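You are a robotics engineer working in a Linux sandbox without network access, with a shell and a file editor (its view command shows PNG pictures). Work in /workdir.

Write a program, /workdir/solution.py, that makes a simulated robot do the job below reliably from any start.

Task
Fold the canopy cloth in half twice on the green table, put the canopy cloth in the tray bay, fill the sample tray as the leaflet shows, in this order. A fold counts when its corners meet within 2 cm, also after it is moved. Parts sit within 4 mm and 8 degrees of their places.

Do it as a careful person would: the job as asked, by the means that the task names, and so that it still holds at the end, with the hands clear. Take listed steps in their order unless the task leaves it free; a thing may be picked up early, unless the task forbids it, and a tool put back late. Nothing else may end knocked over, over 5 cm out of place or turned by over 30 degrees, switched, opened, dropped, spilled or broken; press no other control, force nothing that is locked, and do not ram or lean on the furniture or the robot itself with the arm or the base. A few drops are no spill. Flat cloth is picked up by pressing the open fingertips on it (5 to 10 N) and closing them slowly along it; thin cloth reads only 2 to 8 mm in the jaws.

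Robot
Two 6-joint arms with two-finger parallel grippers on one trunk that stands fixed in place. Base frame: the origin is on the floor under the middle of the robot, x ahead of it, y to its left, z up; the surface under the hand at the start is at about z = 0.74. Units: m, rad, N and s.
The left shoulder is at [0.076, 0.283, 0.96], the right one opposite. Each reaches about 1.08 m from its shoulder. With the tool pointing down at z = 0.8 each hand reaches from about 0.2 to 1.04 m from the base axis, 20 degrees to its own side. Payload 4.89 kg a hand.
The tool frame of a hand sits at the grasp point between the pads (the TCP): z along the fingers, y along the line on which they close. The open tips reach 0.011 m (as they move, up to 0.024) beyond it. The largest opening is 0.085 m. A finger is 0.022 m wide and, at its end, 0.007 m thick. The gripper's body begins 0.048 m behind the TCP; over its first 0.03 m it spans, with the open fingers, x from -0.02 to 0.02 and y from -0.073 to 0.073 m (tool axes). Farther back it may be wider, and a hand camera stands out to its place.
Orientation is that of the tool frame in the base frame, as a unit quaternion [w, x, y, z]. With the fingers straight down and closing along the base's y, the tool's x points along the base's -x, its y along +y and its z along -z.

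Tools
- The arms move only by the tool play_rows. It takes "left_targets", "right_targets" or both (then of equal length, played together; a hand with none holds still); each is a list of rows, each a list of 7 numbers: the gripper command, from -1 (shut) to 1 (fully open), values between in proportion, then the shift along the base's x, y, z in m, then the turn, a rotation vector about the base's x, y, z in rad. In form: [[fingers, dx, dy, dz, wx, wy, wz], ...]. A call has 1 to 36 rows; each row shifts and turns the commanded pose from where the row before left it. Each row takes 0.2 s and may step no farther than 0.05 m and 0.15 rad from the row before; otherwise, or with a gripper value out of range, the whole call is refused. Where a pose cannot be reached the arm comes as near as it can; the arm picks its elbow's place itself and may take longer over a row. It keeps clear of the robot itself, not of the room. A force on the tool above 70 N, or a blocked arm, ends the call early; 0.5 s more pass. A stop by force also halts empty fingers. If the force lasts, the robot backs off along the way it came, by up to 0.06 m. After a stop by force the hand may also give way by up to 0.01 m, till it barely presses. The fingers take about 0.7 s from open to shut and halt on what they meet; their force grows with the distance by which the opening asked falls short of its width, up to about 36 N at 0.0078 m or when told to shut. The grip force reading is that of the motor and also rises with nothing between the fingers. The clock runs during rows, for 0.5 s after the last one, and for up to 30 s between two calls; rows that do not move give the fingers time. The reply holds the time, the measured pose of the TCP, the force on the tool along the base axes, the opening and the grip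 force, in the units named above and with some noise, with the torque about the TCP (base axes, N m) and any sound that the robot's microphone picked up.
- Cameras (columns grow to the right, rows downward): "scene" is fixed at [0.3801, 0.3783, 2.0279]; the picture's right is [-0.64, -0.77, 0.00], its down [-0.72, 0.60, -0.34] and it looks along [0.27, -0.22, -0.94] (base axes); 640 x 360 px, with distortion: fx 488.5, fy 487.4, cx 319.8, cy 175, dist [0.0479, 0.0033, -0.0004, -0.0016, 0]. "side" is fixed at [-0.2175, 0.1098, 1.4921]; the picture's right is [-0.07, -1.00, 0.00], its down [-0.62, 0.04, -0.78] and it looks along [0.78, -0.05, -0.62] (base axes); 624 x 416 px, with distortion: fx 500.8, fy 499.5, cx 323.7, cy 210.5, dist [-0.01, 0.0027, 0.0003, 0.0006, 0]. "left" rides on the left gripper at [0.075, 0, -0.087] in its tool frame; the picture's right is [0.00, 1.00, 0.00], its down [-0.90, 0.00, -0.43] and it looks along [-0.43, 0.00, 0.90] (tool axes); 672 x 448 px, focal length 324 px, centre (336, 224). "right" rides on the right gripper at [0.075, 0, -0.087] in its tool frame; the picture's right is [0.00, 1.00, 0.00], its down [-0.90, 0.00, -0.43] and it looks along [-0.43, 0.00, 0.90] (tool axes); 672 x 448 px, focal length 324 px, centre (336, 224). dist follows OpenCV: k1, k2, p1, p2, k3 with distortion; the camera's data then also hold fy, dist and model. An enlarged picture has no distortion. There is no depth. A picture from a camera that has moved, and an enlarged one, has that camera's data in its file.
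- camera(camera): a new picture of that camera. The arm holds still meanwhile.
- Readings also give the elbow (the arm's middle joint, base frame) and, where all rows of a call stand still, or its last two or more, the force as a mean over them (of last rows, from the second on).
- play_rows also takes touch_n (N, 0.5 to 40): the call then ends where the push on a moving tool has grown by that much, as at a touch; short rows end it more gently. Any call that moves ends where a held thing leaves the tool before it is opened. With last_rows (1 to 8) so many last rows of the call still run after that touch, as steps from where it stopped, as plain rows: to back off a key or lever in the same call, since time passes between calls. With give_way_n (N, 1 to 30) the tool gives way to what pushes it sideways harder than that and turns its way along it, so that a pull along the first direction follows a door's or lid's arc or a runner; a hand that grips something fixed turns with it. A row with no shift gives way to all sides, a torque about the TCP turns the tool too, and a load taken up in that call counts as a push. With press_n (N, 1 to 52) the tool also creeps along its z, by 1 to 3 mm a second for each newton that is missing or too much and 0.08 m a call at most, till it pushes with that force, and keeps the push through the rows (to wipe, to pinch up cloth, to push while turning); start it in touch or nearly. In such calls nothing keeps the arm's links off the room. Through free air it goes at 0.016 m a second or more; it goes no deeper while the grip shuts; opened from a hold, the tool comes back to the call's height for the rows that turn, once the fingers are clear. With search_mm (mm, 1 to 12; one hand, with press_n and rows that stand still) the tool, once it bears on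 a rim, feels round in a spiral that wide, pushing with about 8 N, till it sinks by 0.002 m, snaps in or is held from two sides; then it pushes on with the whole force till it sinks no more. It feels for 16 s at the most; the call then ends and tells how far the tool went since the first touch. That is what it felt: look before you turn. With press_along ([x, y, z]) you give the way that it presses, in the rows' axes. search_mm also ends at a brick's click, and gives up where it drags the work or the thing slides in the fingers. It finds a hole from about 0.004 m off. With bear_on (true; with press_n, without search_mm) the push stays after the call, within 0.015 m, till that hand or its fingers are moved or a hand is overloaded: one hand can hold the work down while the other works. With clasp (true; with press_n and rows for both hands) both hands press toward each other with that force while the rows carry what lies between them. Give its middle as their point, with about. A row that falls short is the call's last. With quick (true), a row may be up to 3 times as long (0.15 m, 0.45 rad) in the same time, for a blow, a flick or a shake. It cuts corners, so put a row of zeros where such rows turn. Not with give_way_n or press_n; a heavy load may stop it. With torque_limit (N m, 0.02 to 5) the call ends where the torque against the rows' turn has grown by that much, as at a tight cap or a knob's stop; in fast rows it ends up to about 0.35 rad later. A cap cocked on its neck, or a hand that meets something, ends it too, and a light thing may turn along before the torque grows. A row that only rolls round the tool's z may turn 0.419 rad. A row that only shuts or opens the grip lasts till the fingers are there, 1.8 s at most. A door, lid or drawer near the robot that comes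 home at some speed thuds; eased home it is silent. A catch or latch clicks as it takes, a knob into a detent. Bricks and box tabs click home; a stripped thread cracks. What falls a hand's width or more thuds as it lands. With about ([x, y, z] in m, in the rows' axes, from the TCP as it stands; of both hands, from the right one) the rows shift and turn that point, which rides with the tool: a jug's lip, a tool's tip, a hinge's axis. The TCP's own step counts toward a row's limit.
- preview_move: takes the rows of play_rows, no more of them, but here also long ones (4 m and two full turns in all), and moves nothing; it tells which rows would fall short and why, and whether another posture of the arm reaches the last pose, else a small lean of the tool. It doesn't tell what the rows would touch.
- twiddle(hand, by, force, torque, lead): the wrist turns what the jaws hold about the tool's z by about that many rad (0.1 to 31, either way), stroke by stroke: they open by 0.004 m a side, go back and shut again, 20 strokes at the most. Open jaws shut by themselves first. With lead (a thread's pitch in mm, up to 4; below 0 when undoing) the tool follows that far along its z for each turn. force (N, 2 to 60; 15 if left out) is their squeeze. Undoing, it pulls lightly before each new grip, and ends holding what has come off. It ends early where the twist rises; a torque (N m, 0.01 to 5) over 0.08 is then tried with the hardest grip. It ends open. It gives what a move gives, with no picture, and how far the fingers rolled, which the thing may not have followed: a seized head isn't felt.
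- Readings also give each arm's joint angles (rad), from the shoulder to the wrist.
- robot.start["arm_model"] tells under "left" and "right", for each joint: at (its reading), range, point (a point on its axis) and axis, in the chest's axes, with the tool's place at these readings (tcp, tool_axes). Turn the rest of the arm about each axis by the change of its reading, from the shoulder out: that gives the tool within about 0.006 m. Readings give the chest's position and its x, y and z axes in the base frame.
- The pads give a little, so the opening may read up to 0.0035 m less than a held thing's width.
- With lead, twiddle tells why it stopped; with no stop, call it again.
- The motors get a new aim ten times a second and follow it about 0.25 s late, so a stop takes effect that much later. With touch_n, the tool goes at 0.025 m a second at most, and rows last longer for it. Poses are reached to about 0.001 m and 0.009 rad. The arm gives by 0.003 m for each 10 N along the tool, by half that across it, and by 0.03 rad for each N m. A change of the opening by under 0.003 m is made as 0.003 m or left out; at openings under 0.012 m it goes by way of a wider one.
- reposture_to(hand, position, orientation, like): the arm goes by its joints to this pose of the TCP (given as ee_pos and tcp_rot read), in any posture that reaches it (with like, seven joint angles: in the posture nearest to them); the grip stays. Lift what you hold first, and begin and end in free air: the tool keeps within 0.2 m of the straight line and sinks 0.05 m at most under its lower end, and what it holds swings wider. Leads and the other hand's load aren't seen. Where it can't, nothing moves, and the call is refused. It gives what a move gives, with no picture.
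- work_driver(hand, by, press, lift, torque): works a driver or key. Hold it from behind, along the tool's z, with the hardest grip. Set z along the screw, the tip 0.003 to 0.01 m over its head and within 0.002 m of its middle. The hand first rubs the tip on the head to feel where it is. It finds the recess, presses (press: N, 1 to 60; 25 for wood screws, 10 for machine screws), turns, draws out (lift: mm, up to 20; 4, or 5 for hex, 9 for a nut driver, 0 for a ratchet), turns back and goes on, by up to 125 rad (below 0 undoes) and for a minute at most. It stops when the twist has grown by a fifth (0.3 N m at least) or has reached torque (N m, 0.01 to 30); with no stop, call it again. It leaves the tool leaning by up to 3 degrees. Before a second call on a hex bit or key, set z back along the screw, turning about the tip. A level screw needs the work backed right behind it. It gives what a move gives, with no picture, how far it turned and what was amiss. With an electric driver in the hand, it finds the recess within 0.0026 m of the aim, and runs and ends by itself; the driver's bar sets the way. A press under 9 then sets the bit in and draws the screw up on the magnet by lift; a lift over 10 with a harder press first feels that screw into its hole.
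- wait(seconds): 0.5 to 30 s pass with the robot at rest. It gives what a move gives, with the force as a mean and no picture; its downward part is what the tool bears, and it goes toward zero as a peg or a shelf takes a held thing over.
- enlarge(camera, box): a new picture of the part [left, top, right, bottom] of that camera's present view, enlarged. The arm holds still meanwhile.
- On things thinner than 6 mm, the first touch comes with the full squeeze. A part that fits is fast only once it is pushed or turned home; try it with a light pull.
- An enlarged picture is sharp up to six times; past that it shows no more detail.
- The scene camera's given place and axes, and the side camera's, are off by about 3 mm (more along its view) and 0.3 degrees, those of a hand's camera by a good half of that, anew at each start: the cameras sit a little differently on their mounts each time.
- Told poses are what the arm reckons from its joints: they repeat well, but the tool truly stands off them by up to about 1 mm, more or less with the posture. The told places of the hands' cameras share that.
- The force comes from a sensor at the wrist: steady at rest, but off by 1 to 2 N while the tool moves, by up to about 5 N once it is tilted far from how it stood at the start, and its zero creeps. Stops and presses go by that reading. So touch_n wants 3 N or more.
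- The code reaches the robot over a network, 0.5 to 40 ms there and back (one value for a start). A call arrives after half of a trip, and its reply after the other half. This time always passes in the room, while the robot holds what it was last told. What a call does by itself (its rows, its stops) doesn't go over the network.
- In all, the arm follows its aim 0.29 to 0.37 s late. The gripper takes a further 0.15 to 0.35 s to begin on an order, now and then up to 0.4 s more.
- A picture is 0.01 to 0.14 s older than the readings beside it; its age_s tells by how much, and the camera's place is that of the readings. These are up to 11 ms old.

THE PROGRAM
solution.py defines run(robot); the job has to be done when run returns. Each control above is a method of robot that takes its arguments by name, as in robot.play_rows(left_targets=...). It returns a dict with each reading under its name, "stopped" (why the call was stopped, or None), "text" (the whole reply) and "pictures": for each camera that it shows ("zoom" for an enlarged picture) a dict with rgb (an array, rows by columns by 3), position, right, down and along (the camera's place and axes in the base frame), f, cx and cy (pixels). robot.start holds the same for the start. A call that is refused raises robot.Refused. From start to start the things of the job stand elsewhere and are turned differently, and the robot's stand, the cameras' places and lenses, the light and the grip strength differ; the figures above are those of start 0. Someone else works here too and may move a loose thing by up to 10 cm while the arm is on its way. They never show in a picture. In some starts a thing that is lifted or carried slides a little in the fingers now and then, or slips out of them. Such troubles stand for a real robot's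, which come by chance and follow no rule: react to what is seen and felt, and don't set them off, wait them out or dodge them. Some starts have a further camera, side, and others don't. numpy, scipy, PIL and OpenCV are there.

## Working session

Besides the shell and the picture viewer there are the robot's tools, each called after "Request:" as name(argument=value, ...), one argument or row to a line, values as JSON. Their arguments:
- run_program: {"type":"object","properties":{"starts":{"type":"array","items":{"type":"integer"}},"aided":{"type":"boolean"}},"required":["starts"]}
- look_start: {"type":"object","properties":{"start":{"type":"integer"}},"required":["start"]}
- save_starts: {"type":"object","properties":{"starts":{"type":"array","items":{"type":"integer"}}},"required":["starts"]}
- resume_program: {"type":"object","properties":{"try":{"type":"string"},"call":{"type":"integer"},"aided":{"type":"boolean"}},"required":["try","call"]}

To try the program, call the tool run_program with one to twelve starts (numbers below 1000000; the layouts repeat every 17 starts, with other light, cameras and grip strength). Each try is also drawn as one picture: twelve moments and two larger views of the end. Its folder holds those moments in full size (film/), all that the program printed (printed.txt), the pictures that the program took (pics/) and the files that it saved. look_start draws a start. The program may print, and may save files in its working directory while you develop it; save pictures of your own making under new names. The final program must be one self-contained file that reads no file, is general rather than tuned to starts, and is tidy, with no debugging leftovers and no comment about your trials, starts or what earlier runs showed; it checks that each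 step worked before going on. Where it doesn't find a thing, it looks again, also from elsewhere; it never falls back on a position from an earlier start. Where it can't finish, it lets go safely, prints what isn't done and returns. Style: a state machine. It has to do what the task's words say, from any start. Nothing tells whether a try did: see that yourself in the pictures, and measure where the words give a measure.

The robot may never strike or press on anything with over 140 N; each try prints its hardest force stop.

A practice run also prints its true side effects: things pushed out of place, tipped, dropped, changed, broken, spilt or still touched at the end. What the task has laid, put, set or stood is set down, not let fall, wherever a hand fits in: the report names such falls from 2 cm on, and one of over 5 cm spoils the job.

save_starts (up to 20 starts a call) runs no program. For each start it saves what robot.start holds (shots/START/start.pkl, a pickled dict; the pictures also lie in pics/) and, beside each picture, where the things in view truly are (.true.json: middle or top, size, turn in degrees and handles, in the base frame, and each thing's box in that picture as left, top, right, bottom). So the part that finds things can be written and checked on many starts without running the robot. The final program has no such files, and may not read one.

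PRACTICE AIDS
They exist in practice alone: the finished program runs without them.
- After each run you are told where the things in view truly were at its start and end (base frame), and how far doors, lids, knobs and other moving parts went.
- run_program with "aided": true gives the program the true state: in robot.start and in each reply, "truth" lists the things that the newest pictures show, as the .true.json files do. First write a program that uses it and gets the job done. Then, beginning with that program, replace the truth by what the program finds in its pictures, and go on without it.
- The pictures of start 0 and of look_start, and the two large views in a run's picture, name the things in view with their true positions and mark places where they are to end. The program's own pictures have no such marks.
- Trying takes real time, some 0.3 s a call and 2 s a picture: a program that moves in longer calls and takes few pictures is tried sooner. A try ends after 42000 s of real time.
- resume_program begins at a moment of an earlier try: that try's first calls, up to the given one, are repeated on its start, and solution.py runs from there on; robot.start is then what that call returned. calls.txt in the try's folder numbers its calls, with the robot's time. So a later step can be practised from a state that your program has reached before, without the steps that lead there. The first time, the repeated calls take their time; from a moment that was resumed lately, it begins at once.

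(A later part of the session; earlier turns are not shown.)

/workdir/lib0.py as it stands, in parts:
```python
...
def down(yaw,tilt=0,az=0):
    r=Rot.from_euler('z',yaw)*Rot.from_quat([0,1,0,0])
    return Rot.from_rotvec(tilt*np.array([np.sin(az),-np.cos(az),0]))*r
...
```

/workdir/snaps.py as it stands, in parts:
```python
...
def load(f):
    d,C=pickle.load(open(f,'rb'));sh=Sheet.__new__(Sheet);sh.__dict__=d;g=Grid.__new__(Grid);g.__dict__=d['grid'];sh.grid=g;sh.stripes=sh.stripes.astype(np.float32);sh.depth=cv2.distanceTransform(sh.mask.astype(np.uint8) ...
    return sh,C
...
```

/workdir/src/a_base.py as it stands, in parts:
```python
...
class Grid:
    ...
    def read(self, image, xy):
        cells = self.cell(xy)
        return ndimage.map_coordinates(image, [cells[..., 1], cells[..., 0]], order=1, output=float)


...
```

Request:
run_program(
  starts=[969,970,953,945,962,928,976,958,955],
  aided=true,
)

```text
start 969: the program ran to its end; ended at 618 s after 306 calls; force stops 0; side effects: none; picture: runs/063_start969/film.png
truly, at the start (base frame, m): canopy cloth middle [0.931, 0.224, 0.753], its own corners [[0.91, 0.359, 0.752], [0.917, 0.258, 0.741], [0.978, 0.168, 0.741], [1.018, 0.222, 0.75]], 32% lying open; green table top [0.919, 0.156, 0.74], turned -135.0 degrees; tray bay top [0.742, 0.015, 0.745], turned -135.0 degrees; red sample handle middle [0.691, -0.185, 0.779], turned -102.0 degrees; black sample handle middle [0.507, -0.157, 0.779], turned 111.0 degrees; blue sample handle middle [0.427, -0.041, 0.779], turned 53.0 degrees; yellow sample handle middle [0.56, -0.097, 0.779], turned -43.0 degrees; black sample runner middle [0.375, 0.048, 0.762], turned 74.0 degrees; white sample runner middle [0.483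, 0.016, 0.762], turned 166.0 degrees; brown sample knob middle [0.313, -0.018, 0.759], turned 105.0 degrees; pink sample knob middle [0.65, -0.121, 0.759], turned -32.0 degrees; brown sample ferrule middle [0.441, 0.044, 0.767], turned 25.0 degrees; gold sample ferrule middle [0.764, -0.296, 0.767], turned -16.0 degrees; silver sample finial middle [0.507, -0.034, 0.755], turned 59.0 degrees; teal sample finial middle [0.649, -0.273, 0.755], turned 65.0 degrees; sample tray middle [0.677, 0.08, 0.752], turned -135.0 degrees
truly, at the end (base frame, m): canopy cloth middle [0.781, 0.272, 0.751], its own corners [[0.889, 0.243, 0.745], [0.859, 0.239, 0.74], [0.834, 0.285, 0.741], [0.706, 0.413, 0.741]], 31% lying open; green table top [0.919, 0.156, 0.74], turned -135.0 degrees; tray bay top [0.742, 0.015, 0.745], turned -135.0 degrees; red sample handle middle [0.691, -0.185, 0.779], turned -102.0 degrees; black sample handle middle [0.507, -0.157, 0.779], turned 111.0 degrees; blue sample handle middle [0.427, -0.041, 0.779], turned 53.0 degrees; yellow sample handle middle [0.56, -0.097, 0.779], turned -43.0 degrees; black sample runner middle [0.375, 0.048, 0.762], turned 74.0 degrees; white sample runner middle [0.483, 0.016, 0.762], turned 166.0 degrees; brown sample knob middle [0.313, -0.018, 0.759], turned 105.0 degrees; pink sample knob middle [0.65, -0.121, 0.759], turned -32.0 degrees; brown sample ferrule middle [0.441, 0.044, 0.767], turned 25.0 degrees; gold sample ferrule middle [0.764, -0.296, 0.767], turned -16.0 degrees; silver sample finial middle [0.507, -0.034, 0.755], turned 59.0 degrees; teal sample finial middle [0.649, -0.273, 0.755], turned 65.0 degrees; sample tray middle [0.677, 0.08, 0.752], turned -135.0 degrees
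0.32 s 0.36 P2 0.75 s 0.56 P2 0.98/3,8n,5,2 h0=2.4(1) h2=7.3(7) fold_once 0.50 [10,12,280] B2.6,1.8 e 0.47 [9,12,279] fold_again 0.40 [13,70,281] e 0.44 [13,68,274] fold_again 0.39 [10,30,277] e 0.41 [9,31,271] e 0.41 [9,29,265] fold_again 0.33 [30,42,247] e 0.32 [31,52,250] fold_again 0.32 [31,52,250] fold_again 0.32 [31,52,250] fold_again 0.32 [31,52,250] fold_again 0.32 [31,52,250] fold_again 0.32 [31,52,250] fold_again 0.32 [31,52,250] fold_again 0.32 [31,52,250] fold_again 0.32 [31,52,250] fold_again 0.32 [31,52,250] fold_again

start 970: the program ran to its end; ended at 796 s after 381 calls; force stops 0; side effects: none; picture: runs/063_start970/film.png
truly, at the start (base frame, m): canopy cloth middle [0.894, 0.279, 0.75], its own corners [[0.94, 0.423, 0.741], [0.911, 0.308, 0.741], [0.862, 0.171, 0.741], [0.956, 0.26, 0.741]], 37% lying open; green table top [0.919, 0.156, 0.74], turned -135.0 degrees; tray bay top [0.742, 0.015, 0.745], turned -135.0 degrees; red sample handle middle [0.708, -0.326, 0.779], turned 13.0 degrees; black sample handle middle [0.495, -0.184, 0.779], turned 140.0 degrees; blue sample handle middle [0.667, -0.123, 0.779], turned 35.0 degrees; yellow sample handle middle [0.576, -0.25, 0.779], turned 110.0 degrees; black sample runner middle [0.432, 0.114, 0.762], turned 174.0 degrees; white sample runner middle [0.371, -0.073, 0.762], turned -55.0 degrees; brown sample knob middle [0.557, -0.134, 0.759], turned -137.0 degrees; pink sample knob middle [0.467, 0.048, 0.759], turned -140.0 degrees; brown sample ferrule middle [0.621, -0.095, 0.767], turned -1.0 degrees; gold sample ferrule middle [0.402, 0.034, 0.767], turned 88.0 degrees; silver sample finial middle [0.547, 0.011, 0.755], turned 144.0 degrees; teal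 sample finial middle [0.522, -0.085, 0.755], turned -75.0 degrees; sample tray middle [0.677, 0.08, 0.752], turned -135.0 degrees
truly, at the end (base frame, m): canopy cloth middle [0.79, 0.265, 0.752], its own corners [[0.638, 0.335, 0.741], [0.846, 0.294, 0.778], [0.809, 0.211, 0.741], [0.796, 0.156, 0.763]], 38% lying open; green table top [0.919, 0.156, 0.74], turned -135.0 degrees; tray bay top [0.742, 0.015, 0.745], turned -135.0 degrees; red sample handle middle [0.708, -0.326, 0.779], turned 13.0 degrees; black sample handle middle [0.495, -0.184, 0.779], turned 140.0 degrees; blue sample handle middle [0.667, -0.123, 0.779], turned 35.0 degrees; yellow sample handle middle [0.576, -0.25, 0.779], turned 110.0 degrees; black sample runner middle [0.432, 0.114, 0.762], turned 174.0 degrees; white sample runner middle [0.371, -0.073, 0.762], turned -55.0 degrees; brown sample knob middle [0.557, -0.134, 0.759], turned -137.0 degrees; pink sample knob middle [0.467, 0.048, 0.759], turned -140.0 degrees; brown sample ferrule middle [0.621, -0.095, 0.767], turned -1.0 degrees; gold sample ferrule middle [0.402, 0.034, 0.767], turned 88.0 degrees; silver sample finial middle [0.547, 0.011, 0.755], turned 144.0 degrees; teal sample finial middle [0.522, -0.085, 0.755], turned -75.0 degrees; sample tray middle [0.677, 0.08, 0.752], turned -135.0 degrees
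0.37 P2 0.62 s 0.42 P2 0.79 s 0.67 P2 0.99/34,1,10,4 e0 1.00/12,1,10,4 e2 1.02/15,1,2,3 r0 1.02/3,1,3,3 c 1.00/3,2,3,3 SQ-7 1.02/3,1,2,3 SQ-5 1.02/3,1,2,3 h0=12.9(13) h2=1.9(1) h1=4.9(4) h3=2.9(1) fold_once 0.52 [10,14,287] B3.3,1.7 e 0.51 [9,20,285] fold_again 0.45 [16,31,287] e 0.46 [15,23,284] fold_again 0.43 [19,29,271] e 0.44 [19,28,270] fold_again 0.36 [58,96,237] e 0.39 [61,98,240] fold_again 0.39 [61,98,240] fold_again 0.39 [61,98,240] fold_again 0.39 [61,98,240] fold_again 0.39 [61,98,240] fold_again 0.39 [61,98,240] fold_again 0.39 [61,98,240] fold_again 0.39 [61,98,240] fold_again 0.39 [61,98,240] fold_again 0.39 [61,98,240] fold_again

start 953: the program ran to its end; ended at 1150 s after 542 calls; force stops 0; side effects: none; picture: runs/063_start953/film.png
truly, at the start (base frame, m): canopy cloth middle [0.894, 0.279, 0.75], its own corners [[0.94, 0.423, 0.741], [0.911, 0.308, 0.741], [0.862, 0.171, 0.741], [0.956, 0.26, 0.741]], 37% lying open; green table top [0.919, 0.156, 0.74], turned -135.0 degrees; tray bay top [0.742, 0.015, 0.745], turned -135.0 degrees; red sample handle middle [0.708, -0.326, 0.779], turned 13.0 degrees; black sample handle middle [0.495, -0.184, 0.779], turned 140.0 degrees; blue sample handle middle [0.667, -0.123, 0.779], turned 35.0 degrees; yellow sample handle middle [0.576, -0.25, 0.779], turned 110.0 degrees; black sample runner middle [0.432, 0.114, 0.762], turned 174.0 degrees; white sample runner middle [0.371, -0.073, 0.762], turned -55.0 degrees; brown sample knob middle [0.557, -0.134, 0.759], turned -137.0 degrees; pink sample knob middle [0.467, 0.048, 0.759], turned -140.0 degrees; brown sample ferrule middle [0.621, -0.095, 0.767], turned -1.0 degrees; gold sample ferrule middle [0.402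, 0.034, 0.767], turned 88.0 degrees; silver sample finial middle [0.547, 0.011, 0.755], turned 144.0 degrees; teal sample finial middle [0.522, -0.085, 0.755], turned -75.0 degrees; sample tray middle [0.677, 0.08, 0.752], turned -135.0 degrees
truly, at the end (base frame, m): canopy cloth middle [0.81, 0.271, 0.748], its own corners [[0.768, 0.432, 0.749], [0.876, 0.228, 0.747], [0.717, 0.298, 0.75], [0.817, 0.206, 0.765]], 31% lying open; green table top [0.919, 0.156, 0.74], turned -135.0 degrees; tray bay top [0.742, 0.015, 0.745], turned -135.0 degrees; red sample handle middle [0.708, -0.326, 0.779], turned 13.0 degrees; black sample handle middle [0.495, -0.184, 0.779], turned 140.0 degrees; blue sample handle middle [0.667, -0.123, 0.779], turned 35.0 degrees; yellow sample handle middle [0.576, -0.25, 0.779], turned 110.0 degrees; black sample runner middle [0.432, 0.114, 0.762], turned 174.0 degrees; white sample runner middle [0.371, -0.073, 0.762], turned -55.0 degrees; brown sample knob middle [0.557, -0.134, 0.759], turned -137.0 degrees; pink sample knob middle [0.467, 0.048, 0.759], turned -140.0 degrees; brown sample ferrule middle [0.621, -0.095, 0.767], turned -1.0 degrees; gold sample ferrule middle [0.402, 0.034, 0.767], turned 88.0 degrees; silver sample finial middle [0.547, 0.011, 0.755], turned 144.0 degrees; teal sample finial middle [0.522, -0.085, 0.755], turned -75.0 degrees; sample tray middle [0.677, 0.08, 0.752], turned -135.0 degrees
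0.37 P1 0.33 s 0.36 P2 0.57 s 0.48 P1 0.41 s 0.42 P2 0.70 s 0.71 s 0.51 P2 0.60 s 0.61 s 0.63 P2 0.99/7,12,3,9 e0 0.99/3,11,4,8 e1 1.01/3,4,3,8 e3 1.01/3,4,3,8 o3 1.01/3,4,3,6 SQ6 1.00/3,4,4,8nb SQ8 1.01/3,4,3,7 h0=7.2(8) h2=2.5(1) fold_once 0.51 [9,15,287] B3.5,2.0 e 0.51 [11,17,276] fold_again 0.47 [19,34,268] e 0.50 [18,38,274] fold_again 0.48 [28,39,272] e 0.49 [24,42,277] e 0.49 [25,42,280] e 0.49 [25,42,280] e 0.49 [25,42,280] e 0.49 [25,42,280] fold_again 0.42 [32,33,279] e 0.42 [32,36,280] fold_again 0.36 [85,86,279] e 0.36 [86,101,290] e 0.36 [88,103,291] e 0.36 [87,103,293] fold_again 0.35 [69,88,266] e 0.33 [66,83,249] fold_again 0.31 [85,144,245] e 0.31 [91,137,233] e 0.31 [72,139,241] e 0.31 [65,137,232] fold_again 0.31 [65,137,232] fold_again 0.31 [65,137,232] fold_again 0.31 [65,137,232] fold_again 0.31 [65,137,232] fold_again

start 945: the program ran to its end; ended at 1066 s after 531 calls; force stops 0; side effects: none; picture: runs/063_start945/film.png
truly, at the start (base frame, m): canopy cloth middle [0.903, 0.193, 0.753], its own corners [[0.789, 0.271, 0.752], [0.871, 0.213, 0.741], [0.988, 0.176, 0.741], [1.012, 0.239, 0.741]], 32% lying open; green table top [0.94, 0.11, 0.74], turned -90.0 degrees; tray bay top [0.914, -0.115, 0.745], turned -90.0 degrees; red sample handle middle [0.819, -0.395, 0.779], turned 138.0 degrees; black sample handle middle [0.967, -0.445, 0.779], turned -94.0 degrees; blue sample handle middle [0.989, -0.307, 0.779], turned -140.0 degrees; yellow sample handle middle [1.104, -0.302, 0.779], turned 36.0 degrees; black sample runner middle [0.731, -0.279, 0.762], turned 95.0 degrees; white sample runner middle [0.615, -0.287, 0.762], turned 84.0 degrees; brown sample knob middle [0.692, -0.428, 0.759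], turned -9.0 degrees; pink sample knob middle [0.906, -0.38, 0.759], turned 137.0 degrees; brown sample ferrule middle [0.907, -0.274, 0.767], turned 55.0 degrees; gold sample ferrule middle [0.759, -0.42, 0.767], turned -65.0 degrees; silver sample finial middle [0.702, -0.372, 0.755], turned -88.0 degrees; teal sample finial middle [0.638, -0.379, 0.755], turned -31.0 degrees
truly, at the end (base frame, m): canopy cloth middle [0.759, 0.176, 0.748], its own corners [[0.764, 0.145, 0.742], [0.798, 0.223, 0.749], [0.594, 0.137, 0.741], [0.766, 0.131, 0.741]], 37% lying open; green table top [0.94, 0.11, 0.74], turned -90.0 degrees; tray bay top [0.914, -0.115, 0.745], turned -90.0 degrees; red sample handle middle [0.819, -0.395, 0.779], turned 138.0 degrees; black sample handle middle [0.967, -0.445, 0.779], turned -94.0 degrees; blue sample handle middle [0.989, -0.307, 0.779], turned -140.0 degrees; yellow sample handle middle [1.104, -0.302, 0.779], turned 36.0 degrees; black sample runner middle [0.731, -0.279, 0.762], turned 95.0 degrees; white sample runner middle [0.615, -0.287, 0.762], turned 84.0 degrees; brown sample knob middle [0.692, -0.428, 0.759], turned -9.0 degrees; pink sample knob middle [0.906, -0.38, 0.759], turned 137.0 degrees; brown sample ferrule middle [0.907, -0.274, 0.767], turned 55.0 degrees; gold sample ferrule middle [0.759, -0.42, 0.767], turned -65.0 degrees; silver sample finial middle [0.702, -0.372, 0.755], turned -88.0 degrees; teal sample finial middle [0.638, -0.379, 0.755], turned -31.0 degrees
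0.31 s 0.36 P2 0.81 s 0.56 P2 0.97/20,5,4,2 e0 0.98/12,4,4,3 r0 0.97/12,4,4,3 b0 0.97/13,5,4,3 o0 0.97/11,5,5,3 h1=2.0(1) h3=8.9(7) fold_once 0.51 [7,14,278] B5.1,4.0 e 0.50 [6,14,276] fold_again 0.45 [16,24,267] e 0.49 [14,25,273] fold_again 0.45 [15,26,267] e 0.48 [19,25,281] fold_again 0.44 [21,27,259] e 0.49 [21,28,278] fold_again 0.45 [25,32,270] e 0.49 [26,31,279] fold_again 0.44 [25,33,274] e 0.50 [26,32,276] fold_again 0.48 [26,35,265] e 0.50 [25,34,273] fold_again 0.45 [30,35,233] e 0.46 [30,34,230] e 0.46 [29,35,228] fold_again 0.47 [22,34,226] fold_again 0.48 [15,77,278] fold_again 0.41 [16,52,280] fold_again 0.46 [15,39,247] fold_again 0.38 [15,84,223] e 0.38 [14,84,223] e 0.38 [15,85,221] e 0.38 [15,84,222] e 0.38 [14,85,222] fold_again

start 962: the program ran to its end; ended at 1140 s after 562 calls; force stops 0; side effects: none; picture: runs/063_start962/film.png
truly, at the start (base frame, m): canopy cloth middle [0.903, 0.193, 0.753], its own corners [[0.789, 0.271, 0.752], [0.871, 0.213, 0.741], [0.988, 0.176, 0.741], [1.012, 0.239, 0.741]], 32% lying open; green table top [0.94, 0.11, 0.74], turned -90.0 degrees; tray bay top [0.914, -0.115, 0.745], turned -90.0 degrees; red sample handle middle [0.819, -0.395, 0.779], turned 138.0 degrees; black sample handle middle [0.967, -0.445, 0.779], turned -94.0 degrees; blue sample handle middle [0.989, -0.307, 0.779], turned -140.0 degrees; yellow sample handle middle [1.104, -0.302, 0.779], turned 36.0 degrees; black sample runner middle [0.731, -0.279, 0.762], turned 95.0 degrees; white sample runner middle [0.615, -0.287, 0.762], turned 84.0 degrees; brown sample knob middle [0.692, -0.428, 0.759], turned -9.0 degrees; pink sample knob middle [0.906, -0.38, 0.759], turned 137.0 degrees; brown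 sample ferrule middle [0.907, -0.274, 0.767], turned 55.0 degrees; gold sample ferrule middle [0.759, -0.42, 0.767], turned -65.0 degrees; silver sample finial middle [0.702, -0.372, 0.755], turned -88.0 degrees; teal sample finial middle [0.638, -0.379, 0.755], turned -31.0 degrees; sample tray middle [0.822, -0.115, 0.752], turned -90.0 degrees
truly, at the end (base frame, m): canopy cloth middle [0.724, 0.153, 0.747], its own corners [[0.84, 0.227, 0.741], [0.58, 0.155, 0.742], [0.59, 0.161, 0.744], [0.855, 0.203, 0.748]], 31% lying open; green table top [0.94, 0.11, 0.74], turned -90.0 degrees; tray bay top [0.914, -0.115, 0.745], turned -90.0 degrees; red sample handle middle [0.819, -0.395, 0.779], turned 138.0 degrees; black sample handle middle [0.967, -0.445, 0.779], turned -94.0 degrees; blue sample handle middle [0.989, -0.307, 0.779], turned -140.0 degrees; yellow sample handle middle [1.104, -0.302, 0.779], turned 36.0 degrees; black sample runner middle [0.731, -0.279, 0.762], turned 95.0 degrees; white sample runner middle [0.615, -0.287, 0.762], turned 84.0 degrees; brown sample knob middle [0.692, -0.428, 0.759], turned -9.0 degrees; pink sample knob middle [0.906, -0.38, 0.759], turned 137.0 degrees; brown sample ferrule middle [0.907, -0.274, 0.767], turned 55.0 degrees; gold sample ferrule middle [0.759, -0.42, 0.767], turned -65.0 degrees; silver sample finial middle [0.702, -0.372, 0.755], turned -88.0 degrees; teal sample finial middle [0.638, -0.379, 0.755], turned -31.0 degrees
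0.31 s 0.35 P2 0.82 s 0.63 P2 0.87/56,2,3,18n s 0.61 P2 0.97/12n,18,4b,4 e0 0.97/9n,18,5b,4 e1 0.97/9n,7,5b,4 o1 0.97/9n,6,5b,3 h1=10.2(14) h3=-0.9(1) FLIP 0.62 [67,69,288] P2 0.97/2,4,7b,6n e2 0.98/2,4,5,6n h0=-0.5(1) h2=-0.7(1) fold_once 0.50 [2,10,285] B6.4,4.5 e 0.50 [3,10,282] fold_again 0.44 [6,12,276] e 0.49 [3,11,278] fold_again 0.44 [8,15,265] e 0.48 [7,16,276] fold_again 0.35 [7,9,281] e 0.38 [6,13,277] e 0.38 [7,15,278] e 0.39 [5,15,280] e 0.39 [4,16,279] fold_again 0.31 [22,32,233] e 0.49 [9,13,276] fold_again 0.48 [7,20,278] e 0.49 [7,21,281] fold_again 0.40 [16,28,278] e 0.41 [14,30,269] fold_again 0.32 [14,31,284] fold_again 0.30 [12,32,285] e 0.31 [12,30,281] e 0.31 [12,29,285] e 0.31 [12,29,281] e 0.31 [12,28,281] fold_again 0.31 [12,28,281] fold_again 0.31 [12,28,281] e 0.31 [12,28,278] e 0.31 [11,31,283] e 0.31 [13,27,283] e 0.31 [12,27,277] e 0.31 [12,28,281] e 0.31 [13,31,279] e 0.31 [12,27,277] e 0.31 [12,27,280] e 0.30 [12,29,279] fold_again

start 928: the program ran to its end; ended at 1158 s after 519 calls; force stops 0; side effects: none; picture: runs/063_start928/film.png
truly, at the start (base frame, m): canopy cloth middle [0.903, 0.193, 0.753], its own corners [[0.789, 0.271, 0.752], [0.871, 0.213, 0.741], [0.988, 0.176, 0.741], [1.012, 0.239, 0.741]], 32% lying open; green table top [0.94, 0.11, 0.74], turned -90.0 degrees; tray bay top [0.914, -0.115, 0.745], turned -90.0 degrees; red sample handle middle [0.819, -0.395, 0.779], turned 138.0 degrees; black sample handle middle [0.967, -0.445, 0.779], turned -94.0 degrees; blue sample handle middle [0.989, -0.307, 0.779], turned -140.0 degrees; yellow sample handle middle [1.104, -0.302, 0.779], turned 36.0 degrees; black sample runner middle [0.731, -0.279, 0.762], turned 95.0 degrees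; white sample runner middle [0.615, -0.287, 0.762], turned 84.0 degrees; brown sample knob middle [0.692, -0.428, 0.759], turned -9.0 degrees; pink sample knob middle [0.906, -0.38, 0.759], turned 137.0 degrees; brown sample ferrule middle [0.907, -0.274, 0.767], turned 55.0 degrees; gold sample ferrule middle [0.759, -0.42, 0.767], turned -65.0 degrees; silver sample finial middle [0.702, -0.372, 0.755], turned -88.0 degrees; teal sample finial middle [0.638, -0.379, 0.755], turned -31.0 degrees; sample tray middle [0.822, -0.115, 0.752], turned -90.0 degrees
truly, at the end (base frame, m): canopy cloth middle [0.716, 0.168, 0.749], its own corners [[0.585, 0.226, 0.75], [0.84, 0.246, 0.752], [0.828, 0.245, 0.741], [0.592, 0.231, 0.74]], 42% lying open; green table top [0.94, 0.11, 0.74], turned -90.0 degrees; tray bay top [0.914, -0.115, 0.745], turned -90.0 degrees; red sample handle middle [0.819, -0.395, 0.779], turned 138.0 degrees; black sample handle middle [0.967, -0.445, 0.779], turned -94.0 degrees; blue sample handle middle [0.989, -0.307, 0.779], turned -140.0 degrees; yellow sample handle middle [1.104, -0.302, 0.779], turned 36.0 degrees; black sample runner middle [0.731, -0.279, 0.762], turned 95.0 degrees; white sample runner middle [0.615, -0.287, 0.762], turned 84.0 degrees; brown sample knob middle [0.692, -0.428, 0.759], turned -9.0 degrees; pink sample knob middle [0.906, -0.38, 0.759], turned 137.0 degrees; brown sample ferrule middle [0.907, -0.274, 0.767], turned 55.0 degrees; gold sample ferrule middle [0.759, -0.42, 0.767], turned -65.0 degrees; silver sample finial middle [0.702, -0.372, 0.755], turned -88.0 degrees; teal sample finial middle [0.638, -0.379, 0.755], turned -31.0 degrees
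0.31 s 0.36 miss 0.36 s 0.37 P1 0.43 s 0.43 P2 0.70 s 0.60 P2 0.97/2,13n,21,13 e1 0.98/1,12,16,11 e2 0.98/1,12,14,12 e3 0.99/2,12,12,14 r1 0.98/1,12,12,14 r2 1.00/2,11n,3,11 r3 0.99/1,11n,3,12 b1 0.99/1,12,3,13 b3 0.99/1,12,3,14 o1 0.99/1,11n,3,13 o3 0.99/1,12n,3,12 SQ19 0.97/1,12n,2,9n h0=4.7(4) h2=4.9(3) fold_once 0.51 [6,26,283] B11.4,5.8 undo_fold P1 0.30 s 0.33 P2 0.52 s 0.50 P2 0.60 s 0.60 s 0.60 P2 0.39 s 0.37 s 0.39 P1 0.31 s 0.36 s 0.35 P2 0.52 s 0.50 miss 0.51 P2 0.97/2,16n,3,2n e1 0.96/2,8n,4,1n SQ-17 1.00/2,8n,3,2 o1 1.00/1,7n,3,1 SQ-12 0.99/2,6n,4,2 h0=6.3(6) h2=2.6(1) fold_once 0.51 [13,16,279] B2.6,5.5 e 0.50 [12,20,279] fold_again 0.44 [13,16,256] fold_again

start 976: the program ran to its end; ended at 1052 s after 506 calls; force stops 0; side effects: none; picture: runs/063_start976/film.png
truly, at the start (base frame, m): canopy cloth middle [0.867, 0.306, 0.755], its own corners [[0.902, 0.443, 0.752], [0.865, 0.335, 0.741], [0.891, 0.23, 0.741], [0.977, 0.305, 0.741]], 32% lying open; green table top [0.919, 0.156, 0.74], turned -135.0 degrees; tray bay top [0.742, 0.015, 0.745], turned -135.0 degrees; red sample handle middle [0.583, -0.14, 0.779], turned 33.0 degrees; black sample handle middle [0.636, -0.096, 0.779], turned -8.0 degrees; blue sample handle middle [0.667, -0.209, 0.779], turned 162.0 degrees; yellow sample handle middle [0.746, -0.257, 0.779], turned 125.0 degrees; black sample runner middle [0.532, -0.21, 0.762], turned 45.0 degrees; white sample runner middle [0.423, 0.084, 0.762], turned 35.0 degrees; brown sample knob middle [0.376, 0.043, 0.759], turned 165.0 degrees; pink sample knob middle [0.449, -0.109, 0.759], turned -178.0 degrees; brown sample ferrule middle [0.528, -0.104, 0.767], turned -115.0 degrees; gold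 sample ferrule middle [0.548, -0.023, 0.767], turned 74.0 degrees; silver sample finial middle [0.387, -0.033, 0.755], turned 16.0 degrees; teal sample finial middle [0.505, 0.055, 0.755], turned -88.0 degrees; sample tray middle [0.677, 0.08, 0.752], turned -135.0 degrees
truly, at the end (base frame, m): canopy cloth middle [0.748, 0.294, 0.747], its own corners [[0.871, 0.255, 0.747], [0.875, 0.205, 0.741], [0.699, 0.425, 0.743], [0.658, 0.413, 0.729]], 33% lying open; green table top [0.919, 0.156, 0.74], turned -135.0 degrees; tray bay top [0.742, 0.015, 0.745], turned -135.0 degrees; red sample handle middle [0.583, -0.14, 0.779], turned 33.0 degrees; black sample handle middle [0.636, -0.096, 0.779], turned -8.0 degrees; blue sample handle middle [0.667, -0.209, 0.779], turned 162.0 degrees; yellow sample handle middle [0.746, -0.257, 0.779], turned 125.0 degrees; black sample runner middle [0.532, -0.21, 0.762], turned 45.0 degrees; white sample runner middle [0.423, 0.084, 0.762], turned 35.0 degrees; brown sample knob middle [0.376, 0.043, 0.759], turned 165.0 degrees; pink sample knob middle [0.449, -0.109, 0.759], turned -178.0 degrees; brown sample ferrule middle [0.528, -0.104, 0.767], turned -115.0 degrees; gold sample ferrule middle [0.548, -0.023, 0.767], turned 74.0 degrees; silver sample finial middle [0.387, -0.033, 0.755], turned 16.0 degrees; teal sample finial middle [0.505, 0.055, 0.755], turned -88.0 degrees; sample tray middle [0.677, 0.08, 0.752], turned -135.0 degrees
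0.31 P2 0.68 s 0.64 miss 0.65 P2 0.99/4,1,4,11n e3 0.99/4,1,4,11n r3 0.99/4,1,4,11n b3 0.99/4,1,4,10n o3 0.99/4,1,5,9n SQ-18 0.98/4,1,4,9n h0=7.0(7) h2=1.3(1) fold_once 0.51 [4,9,282] B6.2,2.5 e 0.50 [5,12,275] fold_again 0.34 [6,13,285] e 0.35 [9,16,285] fold_again 0.35 [9,19,288] e 0.35 [11,20,285] fold_again 0.35 [11,19,289] fold_again 0.36 [12,24,290] e 0.35 [13,26,283] fold_again 0.35 [15,20,291] fold_again 0.35 [16,21,292] e 0.35 [17,23,287] fold_again 0.33 [17,22,292] e 0.33 [19,23,290] fold_again 0.33 [27,28,293] fold_again 0.32 [33,43,296] fold_again 0.33 [36,45,300] e 0.33 [36,44,297] fold_again 0.33 [39,45,295] fold_again 0.33 [45,51,301] fold_again

start 958: the program ran to its end; ended at 1151 s after 574 calls; force stops 0; side effects: none; picture: runs/063_start958/film.png
truly, at the start (base frame, m): canopy cloth middle [0.784, 0.128, 0.756], its own corners [[0.689, 0.23, 0.755], [0.759, 0.154, 0.741], [0.863, 0.104, 0.741], [0.861, 0.183, 0.741]], 30% lying open; green table top [0.94, 0.06, 0.74], turned -90.0 degrees; tray bay top [0.914, -0.165, 0.745], turned -90.0 degrees; red sample handle middle [0.823, -0.316, 0.779], turned 77.0 degrees; black sample handle middle [0.977, -0.372, 0.779], turned 117.0 degrees; blue sample handle middle [1.109, -0.384, 0.779], turned 71.0 degrees; yellow sample handle middle [0.832, -0.481, 0.779], turned 143.0 degrees; black sample runner middle [0.872, -0.379, 0.762], turned -173.0 degrees; white sample runner middle [0.627, -0.341, 0.762], turned 176.0 degrees; brown sample knob middle [0.725, -0.351, 0.759], turned 71.0 degrees; pink sample knob middle [1.009, -0.44, 0.759], turned 51.0 degrees; brown sample ferrule middle [0.643, -0.446, 0.767], turned 158.0 degrees; gold sample ferrule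 middle [0.763, -0.453, 0.767], turned -124.0 degrees; silver sample finial middle [0.788, -0.394, 0.755], turned 73.0 degrees; teal sample finial middle [1.04, -0.327, 0.755], turned -17.0 degrees; sample tray middle [0.822, -0.165, 0.752], turned -90.0 degrees
truly, at the end (base frame, m): canopy cloth middle [0.716, 0.169, 0.745], its own corners [[0.845, 0.216, 0.755], [0.859, 0.169, 0.754], [0.583, 0.198, 0.74], [0.579, 0.198, 0.732]], 28% lying open; green table top [0.94, 0.06, 0.74], turned -90.0 degrees; tray bay top [0.914, -0.165, 0.745], turned -90.0 degrees; red sample handle middle [0.823, -0.316, 0.779], turned 77.0 degrees; black sample handle middle [0.977, -0.372, 0.779], turned 117.0 degrees; blue sample handle middle [1.109, -0.384, 0.779], turned 71.0 degrees; yellow sample handle middle [0.832, -0.481, 0.779], turned 143.0 degrees; black sample runner middle [0.872, -0.379, 0.762], turned -173.0 degrees; white sample runner middle [0.627, -0.341, 0.762], turned 176.0 degrees; brown sample knob middle [0.725, -0.351, 0.759], turned 71.0 degrees; pink sample knob middle [1.009, -0.44, 0.759], turned 51.0 degrees; brown sample ferrule middle [0.643, -0.446, 0.767], turned 158.0 degrees; gold sample ferrule middle [0.763, -0.453, 0.767], turned -124.0 degrees; silver sample finial middle [0.788, -0.394, 0.755], turned 73.0 degrees; teal sample finial middle [1.04, -0.327, 0.755], turned -17.0 degrees
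0.29 s 0.33 s 0.36 P2 0.77 s 0.64 P2 0.97/2,3,4,10n e3 0.98/2,3,4,8n SQ-15 0.99/3,4,4,8n h0=2.7(2) h2=0.8(1) fold_once 0.51 [7,13,279] B4.8,5.3 e 0.50 [9,13,277] fold_again 0.30 [7,23,264] e 0.29 [6,23,247] e 0.29 [5,23,243] fold_again 0.30 [5,24,270] e 0.30 [5,26,265] e 0.29 [4,27,261] fold_again 0.28 [6,26,279] e 0.27 [6,33,269] e 0.27 [6,33,270] fold_again 0.22 [8,22,283] e 0.22 [9,22,274] e 0.22 [9,21,275] fold_again 0.23 [10,30,282] e 0.24 [20,27,275] e 0.24 [21,23,272] e 0.25 [20,24,274] e 0.25 [19,25,274] e 0.25 [18,25,276] e 0.25 [22,24,272] fold_again 0.27 [14,44,286] e 0.27 [14,38,281] e 0.27 [15,36,278] fold_again 0.25 [14,39,270] e 0.27 [12,32,279] fold_again 0.26 [12,39,278] e 0.27 [11,32,281] e 0.27 [14,32,280] e 0.27 [14,33,280] fold_again 0.27 [10,44,281] e 0.27 [10,41,279] e 0.28 [10,42,281] fold_again 0.25 [9,52,268] e 0.28 [8,52,281] fold_again 0.25 [10,50,267] e 0.28 [9,49,282] fold_again

start 955: the program ran to its end; ended at 1174 s after 566 calls; force stops 0; side effects: none; picture: runs/063_start955/film.png
truly, at the start (base frame, m): canopy cloth middle [0.868, 0.273, 0.752], its own corners [[0.827, 0.409, 0.743], [0.867, 0.327, 0.741], [0.903, 0.246, 0.741], [0.921, 0.265, 0.761]], 36% lying open; green table top [0.919, 0.156, 0.74], turned -135.0 degrees; tray bay top [0.742, 0.015, 0.745], turned -135.0 degrees; red sample handle middle [0.436, -0.109, 0.779], turned -149.0 degrees; black sample handle middle [0.537, -0.058, 0.779], turned 105.0 degrees; blue sample handle middle [0.568, -0.255, 0.779], turned -21.0 degrees; yellow sample handle middle [0.533, -0.187, 0.779], turned 52.0 degrees; black sample runner middle [0.779, -0.248, 0.762], turned -97.0 degrees; white sample runner middle [0.529, 0.018, 0.762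], turned -133.0 degrees; brown sample knob middle [0.472, -0.025, 0.759], turned -128.0 degrees; pink sample knob middle [0.382, 0.075, 0.759], turned -99.0 degrees; brown sample ferrule middle [0.618, -0.184, 0.767], turned 167.0 degrees; gold sample ferrule middle [0.712, -0.276, 0.767], turned -55.0 degrees; silver sample finial middle [0.639, -0.102, 0.755], turned 86.0 degrees; teal sample finial middle [0.36, 0.016, 0.755], turned -103.0 degrees; sample tray middle [0.677, 0.08, 0.752], turned -135.0 degrees
truly, at the end (base frame, m): canopy cloth middle [0.754, 0.312, 0.746], its own corners [[0.826, 0.17, 0.741], [0.62, 0.353, 0.739], [0.66, 0.401, 0.72], [0.775, 0.199, 0.741]], 36% lying open; green table top [0.919, 0.156, 0.74], turned -135.0 degrees; tray bay top [0.742, 0.015, 0.745], turned -135.0 degrees; red sample handle middle [0.436, -0.109, 0.779], turned -149.0 degrees; black sample handle middle [0.537, -0.058, 0.779], turned 105.0 degrees; blue sample handle middle [0.568, -0.255, 0.779], turned -21.0 degrees; yellow sample handle middle [0.533, -0.187, 0.779], turned 52.0 degrees; black sample runner middle [0.779, -0.248, 0.762], turned -97.0 degrees; white sample runner middle [0.529, 0.018, 0.762], turned -133.0 degrees; brown sample knob middle [0.472, -0.025, 0.759], turned -128.0 degrees; pink sample knob middle [0.382, 0.075, 0.759], turned -99.0 degrees; brown sample ferrule middle [0.618, -0.184, 0.767], turned 167.0 degrees; gold sample ferrule middle [0.712, -0.276, 0.767], turned -55.0 degrees; silver sample finial middle [0.639, -0.102, 0.755], turned 86.0 degrees; teal sample finial middle [0.36, 0.016, 0.755], turned -103.0 degrees; sample tray middle [0.677, 0.08, 0.752], turned -135.0 degrees
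0.36 P2 0.56 s 0.61 miss 0.63 s 0.63 P2 0.41 s 0.39 s 0.39 P2 0.54 P2 0.54 s 0.55 P2 0.95/30,0,13n,4 e0 0.97/8,0,12n,5 e2 0.99/9,0,6n,5 r0 1.00/5,0,6n,5 SQ-5 1.01/4,0,6n,4 h1=1.2(1) h3=0.9(1) fold_once 0.52 [3,20,284] B5.3,2.8 e 0.51 [3,15,284] fold_again 0.38 [17,19,267] e 0.37 [16,22,266] fold_again 0.38 [24,64,274] fold_again 0.37 [41,68,281] e 0.37 [42,69,275] fold_again 0.37 [51,66,281] e 0.38 [52,68,280] fold_again 0.37 [54,66,283] fold_again 0.37 [49,65,282] e 0.37 [49,67,280] fold_again 0.38 [52,65,278] fold_again 0.37 [55,65,276] fold_again 0.37 [58,58,290] e 0.37 [58,60,287] fold_again 0.36 [49,59,288] fold_again 0.37 [58,63,292] e 0.37 [59,65,285] fold_again
```

```bash
cd /workdir; cat > a62.py <<'E'
import pickle,glob,re,cv2,numpy as np
rows=[]
for r in sorted(glob.glob('runs/063_start*/data.pkl')):
    D=pickle.load(open(r,'rb'));run=r[:-9]
    A=[(int(m[0]),float(m[1])) for m in re.findall(r'(?m)^(\d+) \d+ SNAP .*area([\d.]+)',open(run+'/notes.txt').read())]
    for i,(u,d) in enumerate(zip(D,D[1:])):
        if u['tag'][2]!='up' or d['tag'][2]!='down': continue
        area=[a for n,a in A if n<u['n']][-1]
        if area<.465: continue
        s=np.array([d['side'],1,1]);o=np.argsort(u['C'][:,2]);mv=sorted(o[2:]);st=sorted(o[:2])
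        f=lambda P:' '.join('%4d,%3d,%3d'%tuple(p) for p in (P*1000).round())
        rows.append((u['tag'][:2],r[14:17],i//2,'up[%s] down[%s]'%(f((u['C'][mv]-u['tip'])*s),f((d['C'][mv]-d['end'])*s)),run,d['n']))
ims=[]
for r in sorted(rows):
    print(*r[0],*r[1:4])
    v=pickle.load(open('%s/view_%03d_scene.pkl'%r[4:],'rb'))[0];im=cv2.imdecode(v['rgb'],1)[...,::-1];im=np.uint8(255*(cv2.resize(im,(200,200),interpolation=cv2.INTER_AREA)/255)**.7).copy()
    cv2.putText(im,'%d%s %s/%d'%(*r[0],r[1],r[2]),(3,13),0,.45,(0,255,255),1);ims.append(im)
c=9;ims+=[0*ims[0]]*(-len(ims)%c);cv2.imwrite('tmp/a.png',np.vstack([np.hstack(ims[k:k+c]) for k in range(0,len(ims),c)]))
E
python a62.py
```

```text
3 N 945 5 up[  47,-15, 23   66,-12, 14] down[ -12, -8, 30    4,-10, 22]
3 N 945 10 up[  43,-17, 23   68, -6,  7] down[ -22, -2, 27   -2, -7, 18]
3 N 945 15 up[  41,-29, -6   67, -6,-13] down[ -16,-25, 23    1,-22, 20]
3 N 953 1 up[  65, 17,  7   61, 29, -1] down[  -1, -5, 23    0, -5,  7]
3 N 962 0 up[  70,  0,  6   66, 14, 10] down[   1, -9, 15   -1, -2, 17]
3 W 945 4 up[  46,-17, 23   64,-18, 14] down[ -13, -7, 29    3, -8, 20]
3 W 945 11 up[  46,-15, 24   69, -8,  8] down[ -21, -4, 27    0, -9, 19]
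3 W 945 14 up[  45,-23,  4   65,-17,-10] down[ -19,-23, 23    0,-20, 19]
3 W 953 0 up[  69,  1, 13   68, 13,  5] down[  -1, -6, 24   -1, -6,  7]
3 W 962 1 up[  69, -2,  7   67, 11, 11] down[   0,-10, 15   -1, -3, 17]
14 H 945 0 up[  45,-20, 12   55, -3, 14] down[  -9,-10, 21   -4, -7, 22]
14 H 945 7 up[  32,-16, 28   54, -5, 16] down[ -16,-14, 39    1,-18, 26]
14 H 945 12 up[  24, -7, 28   60, -2, 13] down[ -33, -9, 38    0,-12, 24]
14 H 945 17 up[  37, -5, -2   52, -5, -4] down[ -18,-20, 12   -3,-13, 10]
14 H 953 3 up[  47,-15, 16   56,  3,  0] down[ -13,-13, 31   -4,-19, 12]
14 H 962 2 up[  54,-16, 11   58,  2, 14] down[   1,-11, 17    0, -7, 19]
14 H 962 7 up[  57, -8, 20   51,  3, 21] down[  -2,-11, 20   -8, -5, 21]
14 H 969 0 up[  51, 12, 18   53,  1, 18] down[  -6, -1,  9   -6, -5, 22]
14 N 945 1 up[  45,-20, 11   54, -5, 14] down[  -7,-12, 21   -3, -9, 22]
14 N 945 6 up[  32,-14, 28   54, -6, 16] down[ -17,-13, 38    1,-18, 25]
14 N 945 13 up[  25, -6, 28   60, -3, 13] down[ -34, -9, 37   -2,-10, 25]
14 N 945 16 up[  32,-18, -1   52, -7, -3] down[ -18,-21, 12   -4,-14, 12]
14 N 953 2 up[  47,-16, 16   56,  6,  0] down[ -17,-14, 35   -6,-17, 17]
14 N 962 3 up[  55,-10, 12   58,  3, 14] down[   0,-10, 18    0, -7, 19]
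14 N 962 6 up[  56,-11, 20   52,  3, 22] down[  -3,-11, 20  -10, -5, 21]
14 N 969 1 up[  51, 15, 12   52,  3, 16] down[  -8,  1,  8   -7, -3, 22]
24 H 928 1 up[  42,  2, 17   45,-12, 10] down[ -12,  3,  9   -1,-12, 19]
24 H 945 3 up[  33, -7, 19   45,  5, 14] down[ -13,-14, 27   -2,-12, 21]
24 H 945 8 up[  22, -1, 27   43,  0, 12] down[ -20, -6, 34    0,-19, 24]
24 H 953 4 up[  39, -8, 13   47,  6, -7] down[ -13,-15, 28   -7,-14,  8]
24 H 955 0 up[  41, 19, 17   47, -3, 16] down[ -11,  6,  9   -1, -7, 21]
24 H 958 1 up[  44,  8, 14   46, -6, 10] down[  -4,  0, 18   -3,-10, 22]
24 H 962 5 up[  45, -5, 19   46,  8, 20] down[  -1, -9, 23   -2, -5, 22]
24 H 962 8 up[  45, -3, 22   44, -2, 16] down[  -1, -7, 24   -4, -9, 20]
24 H 970 1 up[  44, -7, 23   41, 10, 18] down[  -4, -4, 28   -6, -2, 16]
24 H 976 1 up[  48,  6, 15   46, -4, 17] down[  -3, -2, 13   -3, -9, 27]
24 Z 928 0 up[  41,  1, 19   45,-12, 11] down[ -11,  3, 10   -1,-12, 20]
24 Z 945 2 up[  34, -4, 19   45,  5, 14] down[ -12,-14, 27   -2,-11, 20]
24 Z 945 9 up[  22, -2, 28   43, -2, 13] down[ -21, -8, 34   -1,-21, 23]
24 Z 953 5 up[  40, -9, 12   48,  0, -5] down[ -11,-17, 24  -13,-11,  4]
24 Z 955 1 up[  40, 20, 17   46, -3, 15] down[ -11,  7, 10   -1, -5, 20]
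24 Z 958 0 up[  45,  6, 14   45, -9, 11] down[  -5,  1, 17   -4,-10, 22]
24 Z 962 4 up[  45, -4, 21   46,  8, 21] down[  -1,-10, 23   -2, -7, 22]
24 Z 962 9 up[  46, -1, 21   46,  0, 15] down[  -2, -7, 24   -3,-10, 19]
24 Z 970 0 up[  44, -6, 24   41, 10, 18] down[  -4, -2, 29   -6, -2, 19]
24 Z 976 0 up[  48,  7, 15   44, -7, 18] down[   0, -3, 15   -1,-10, 28]
```

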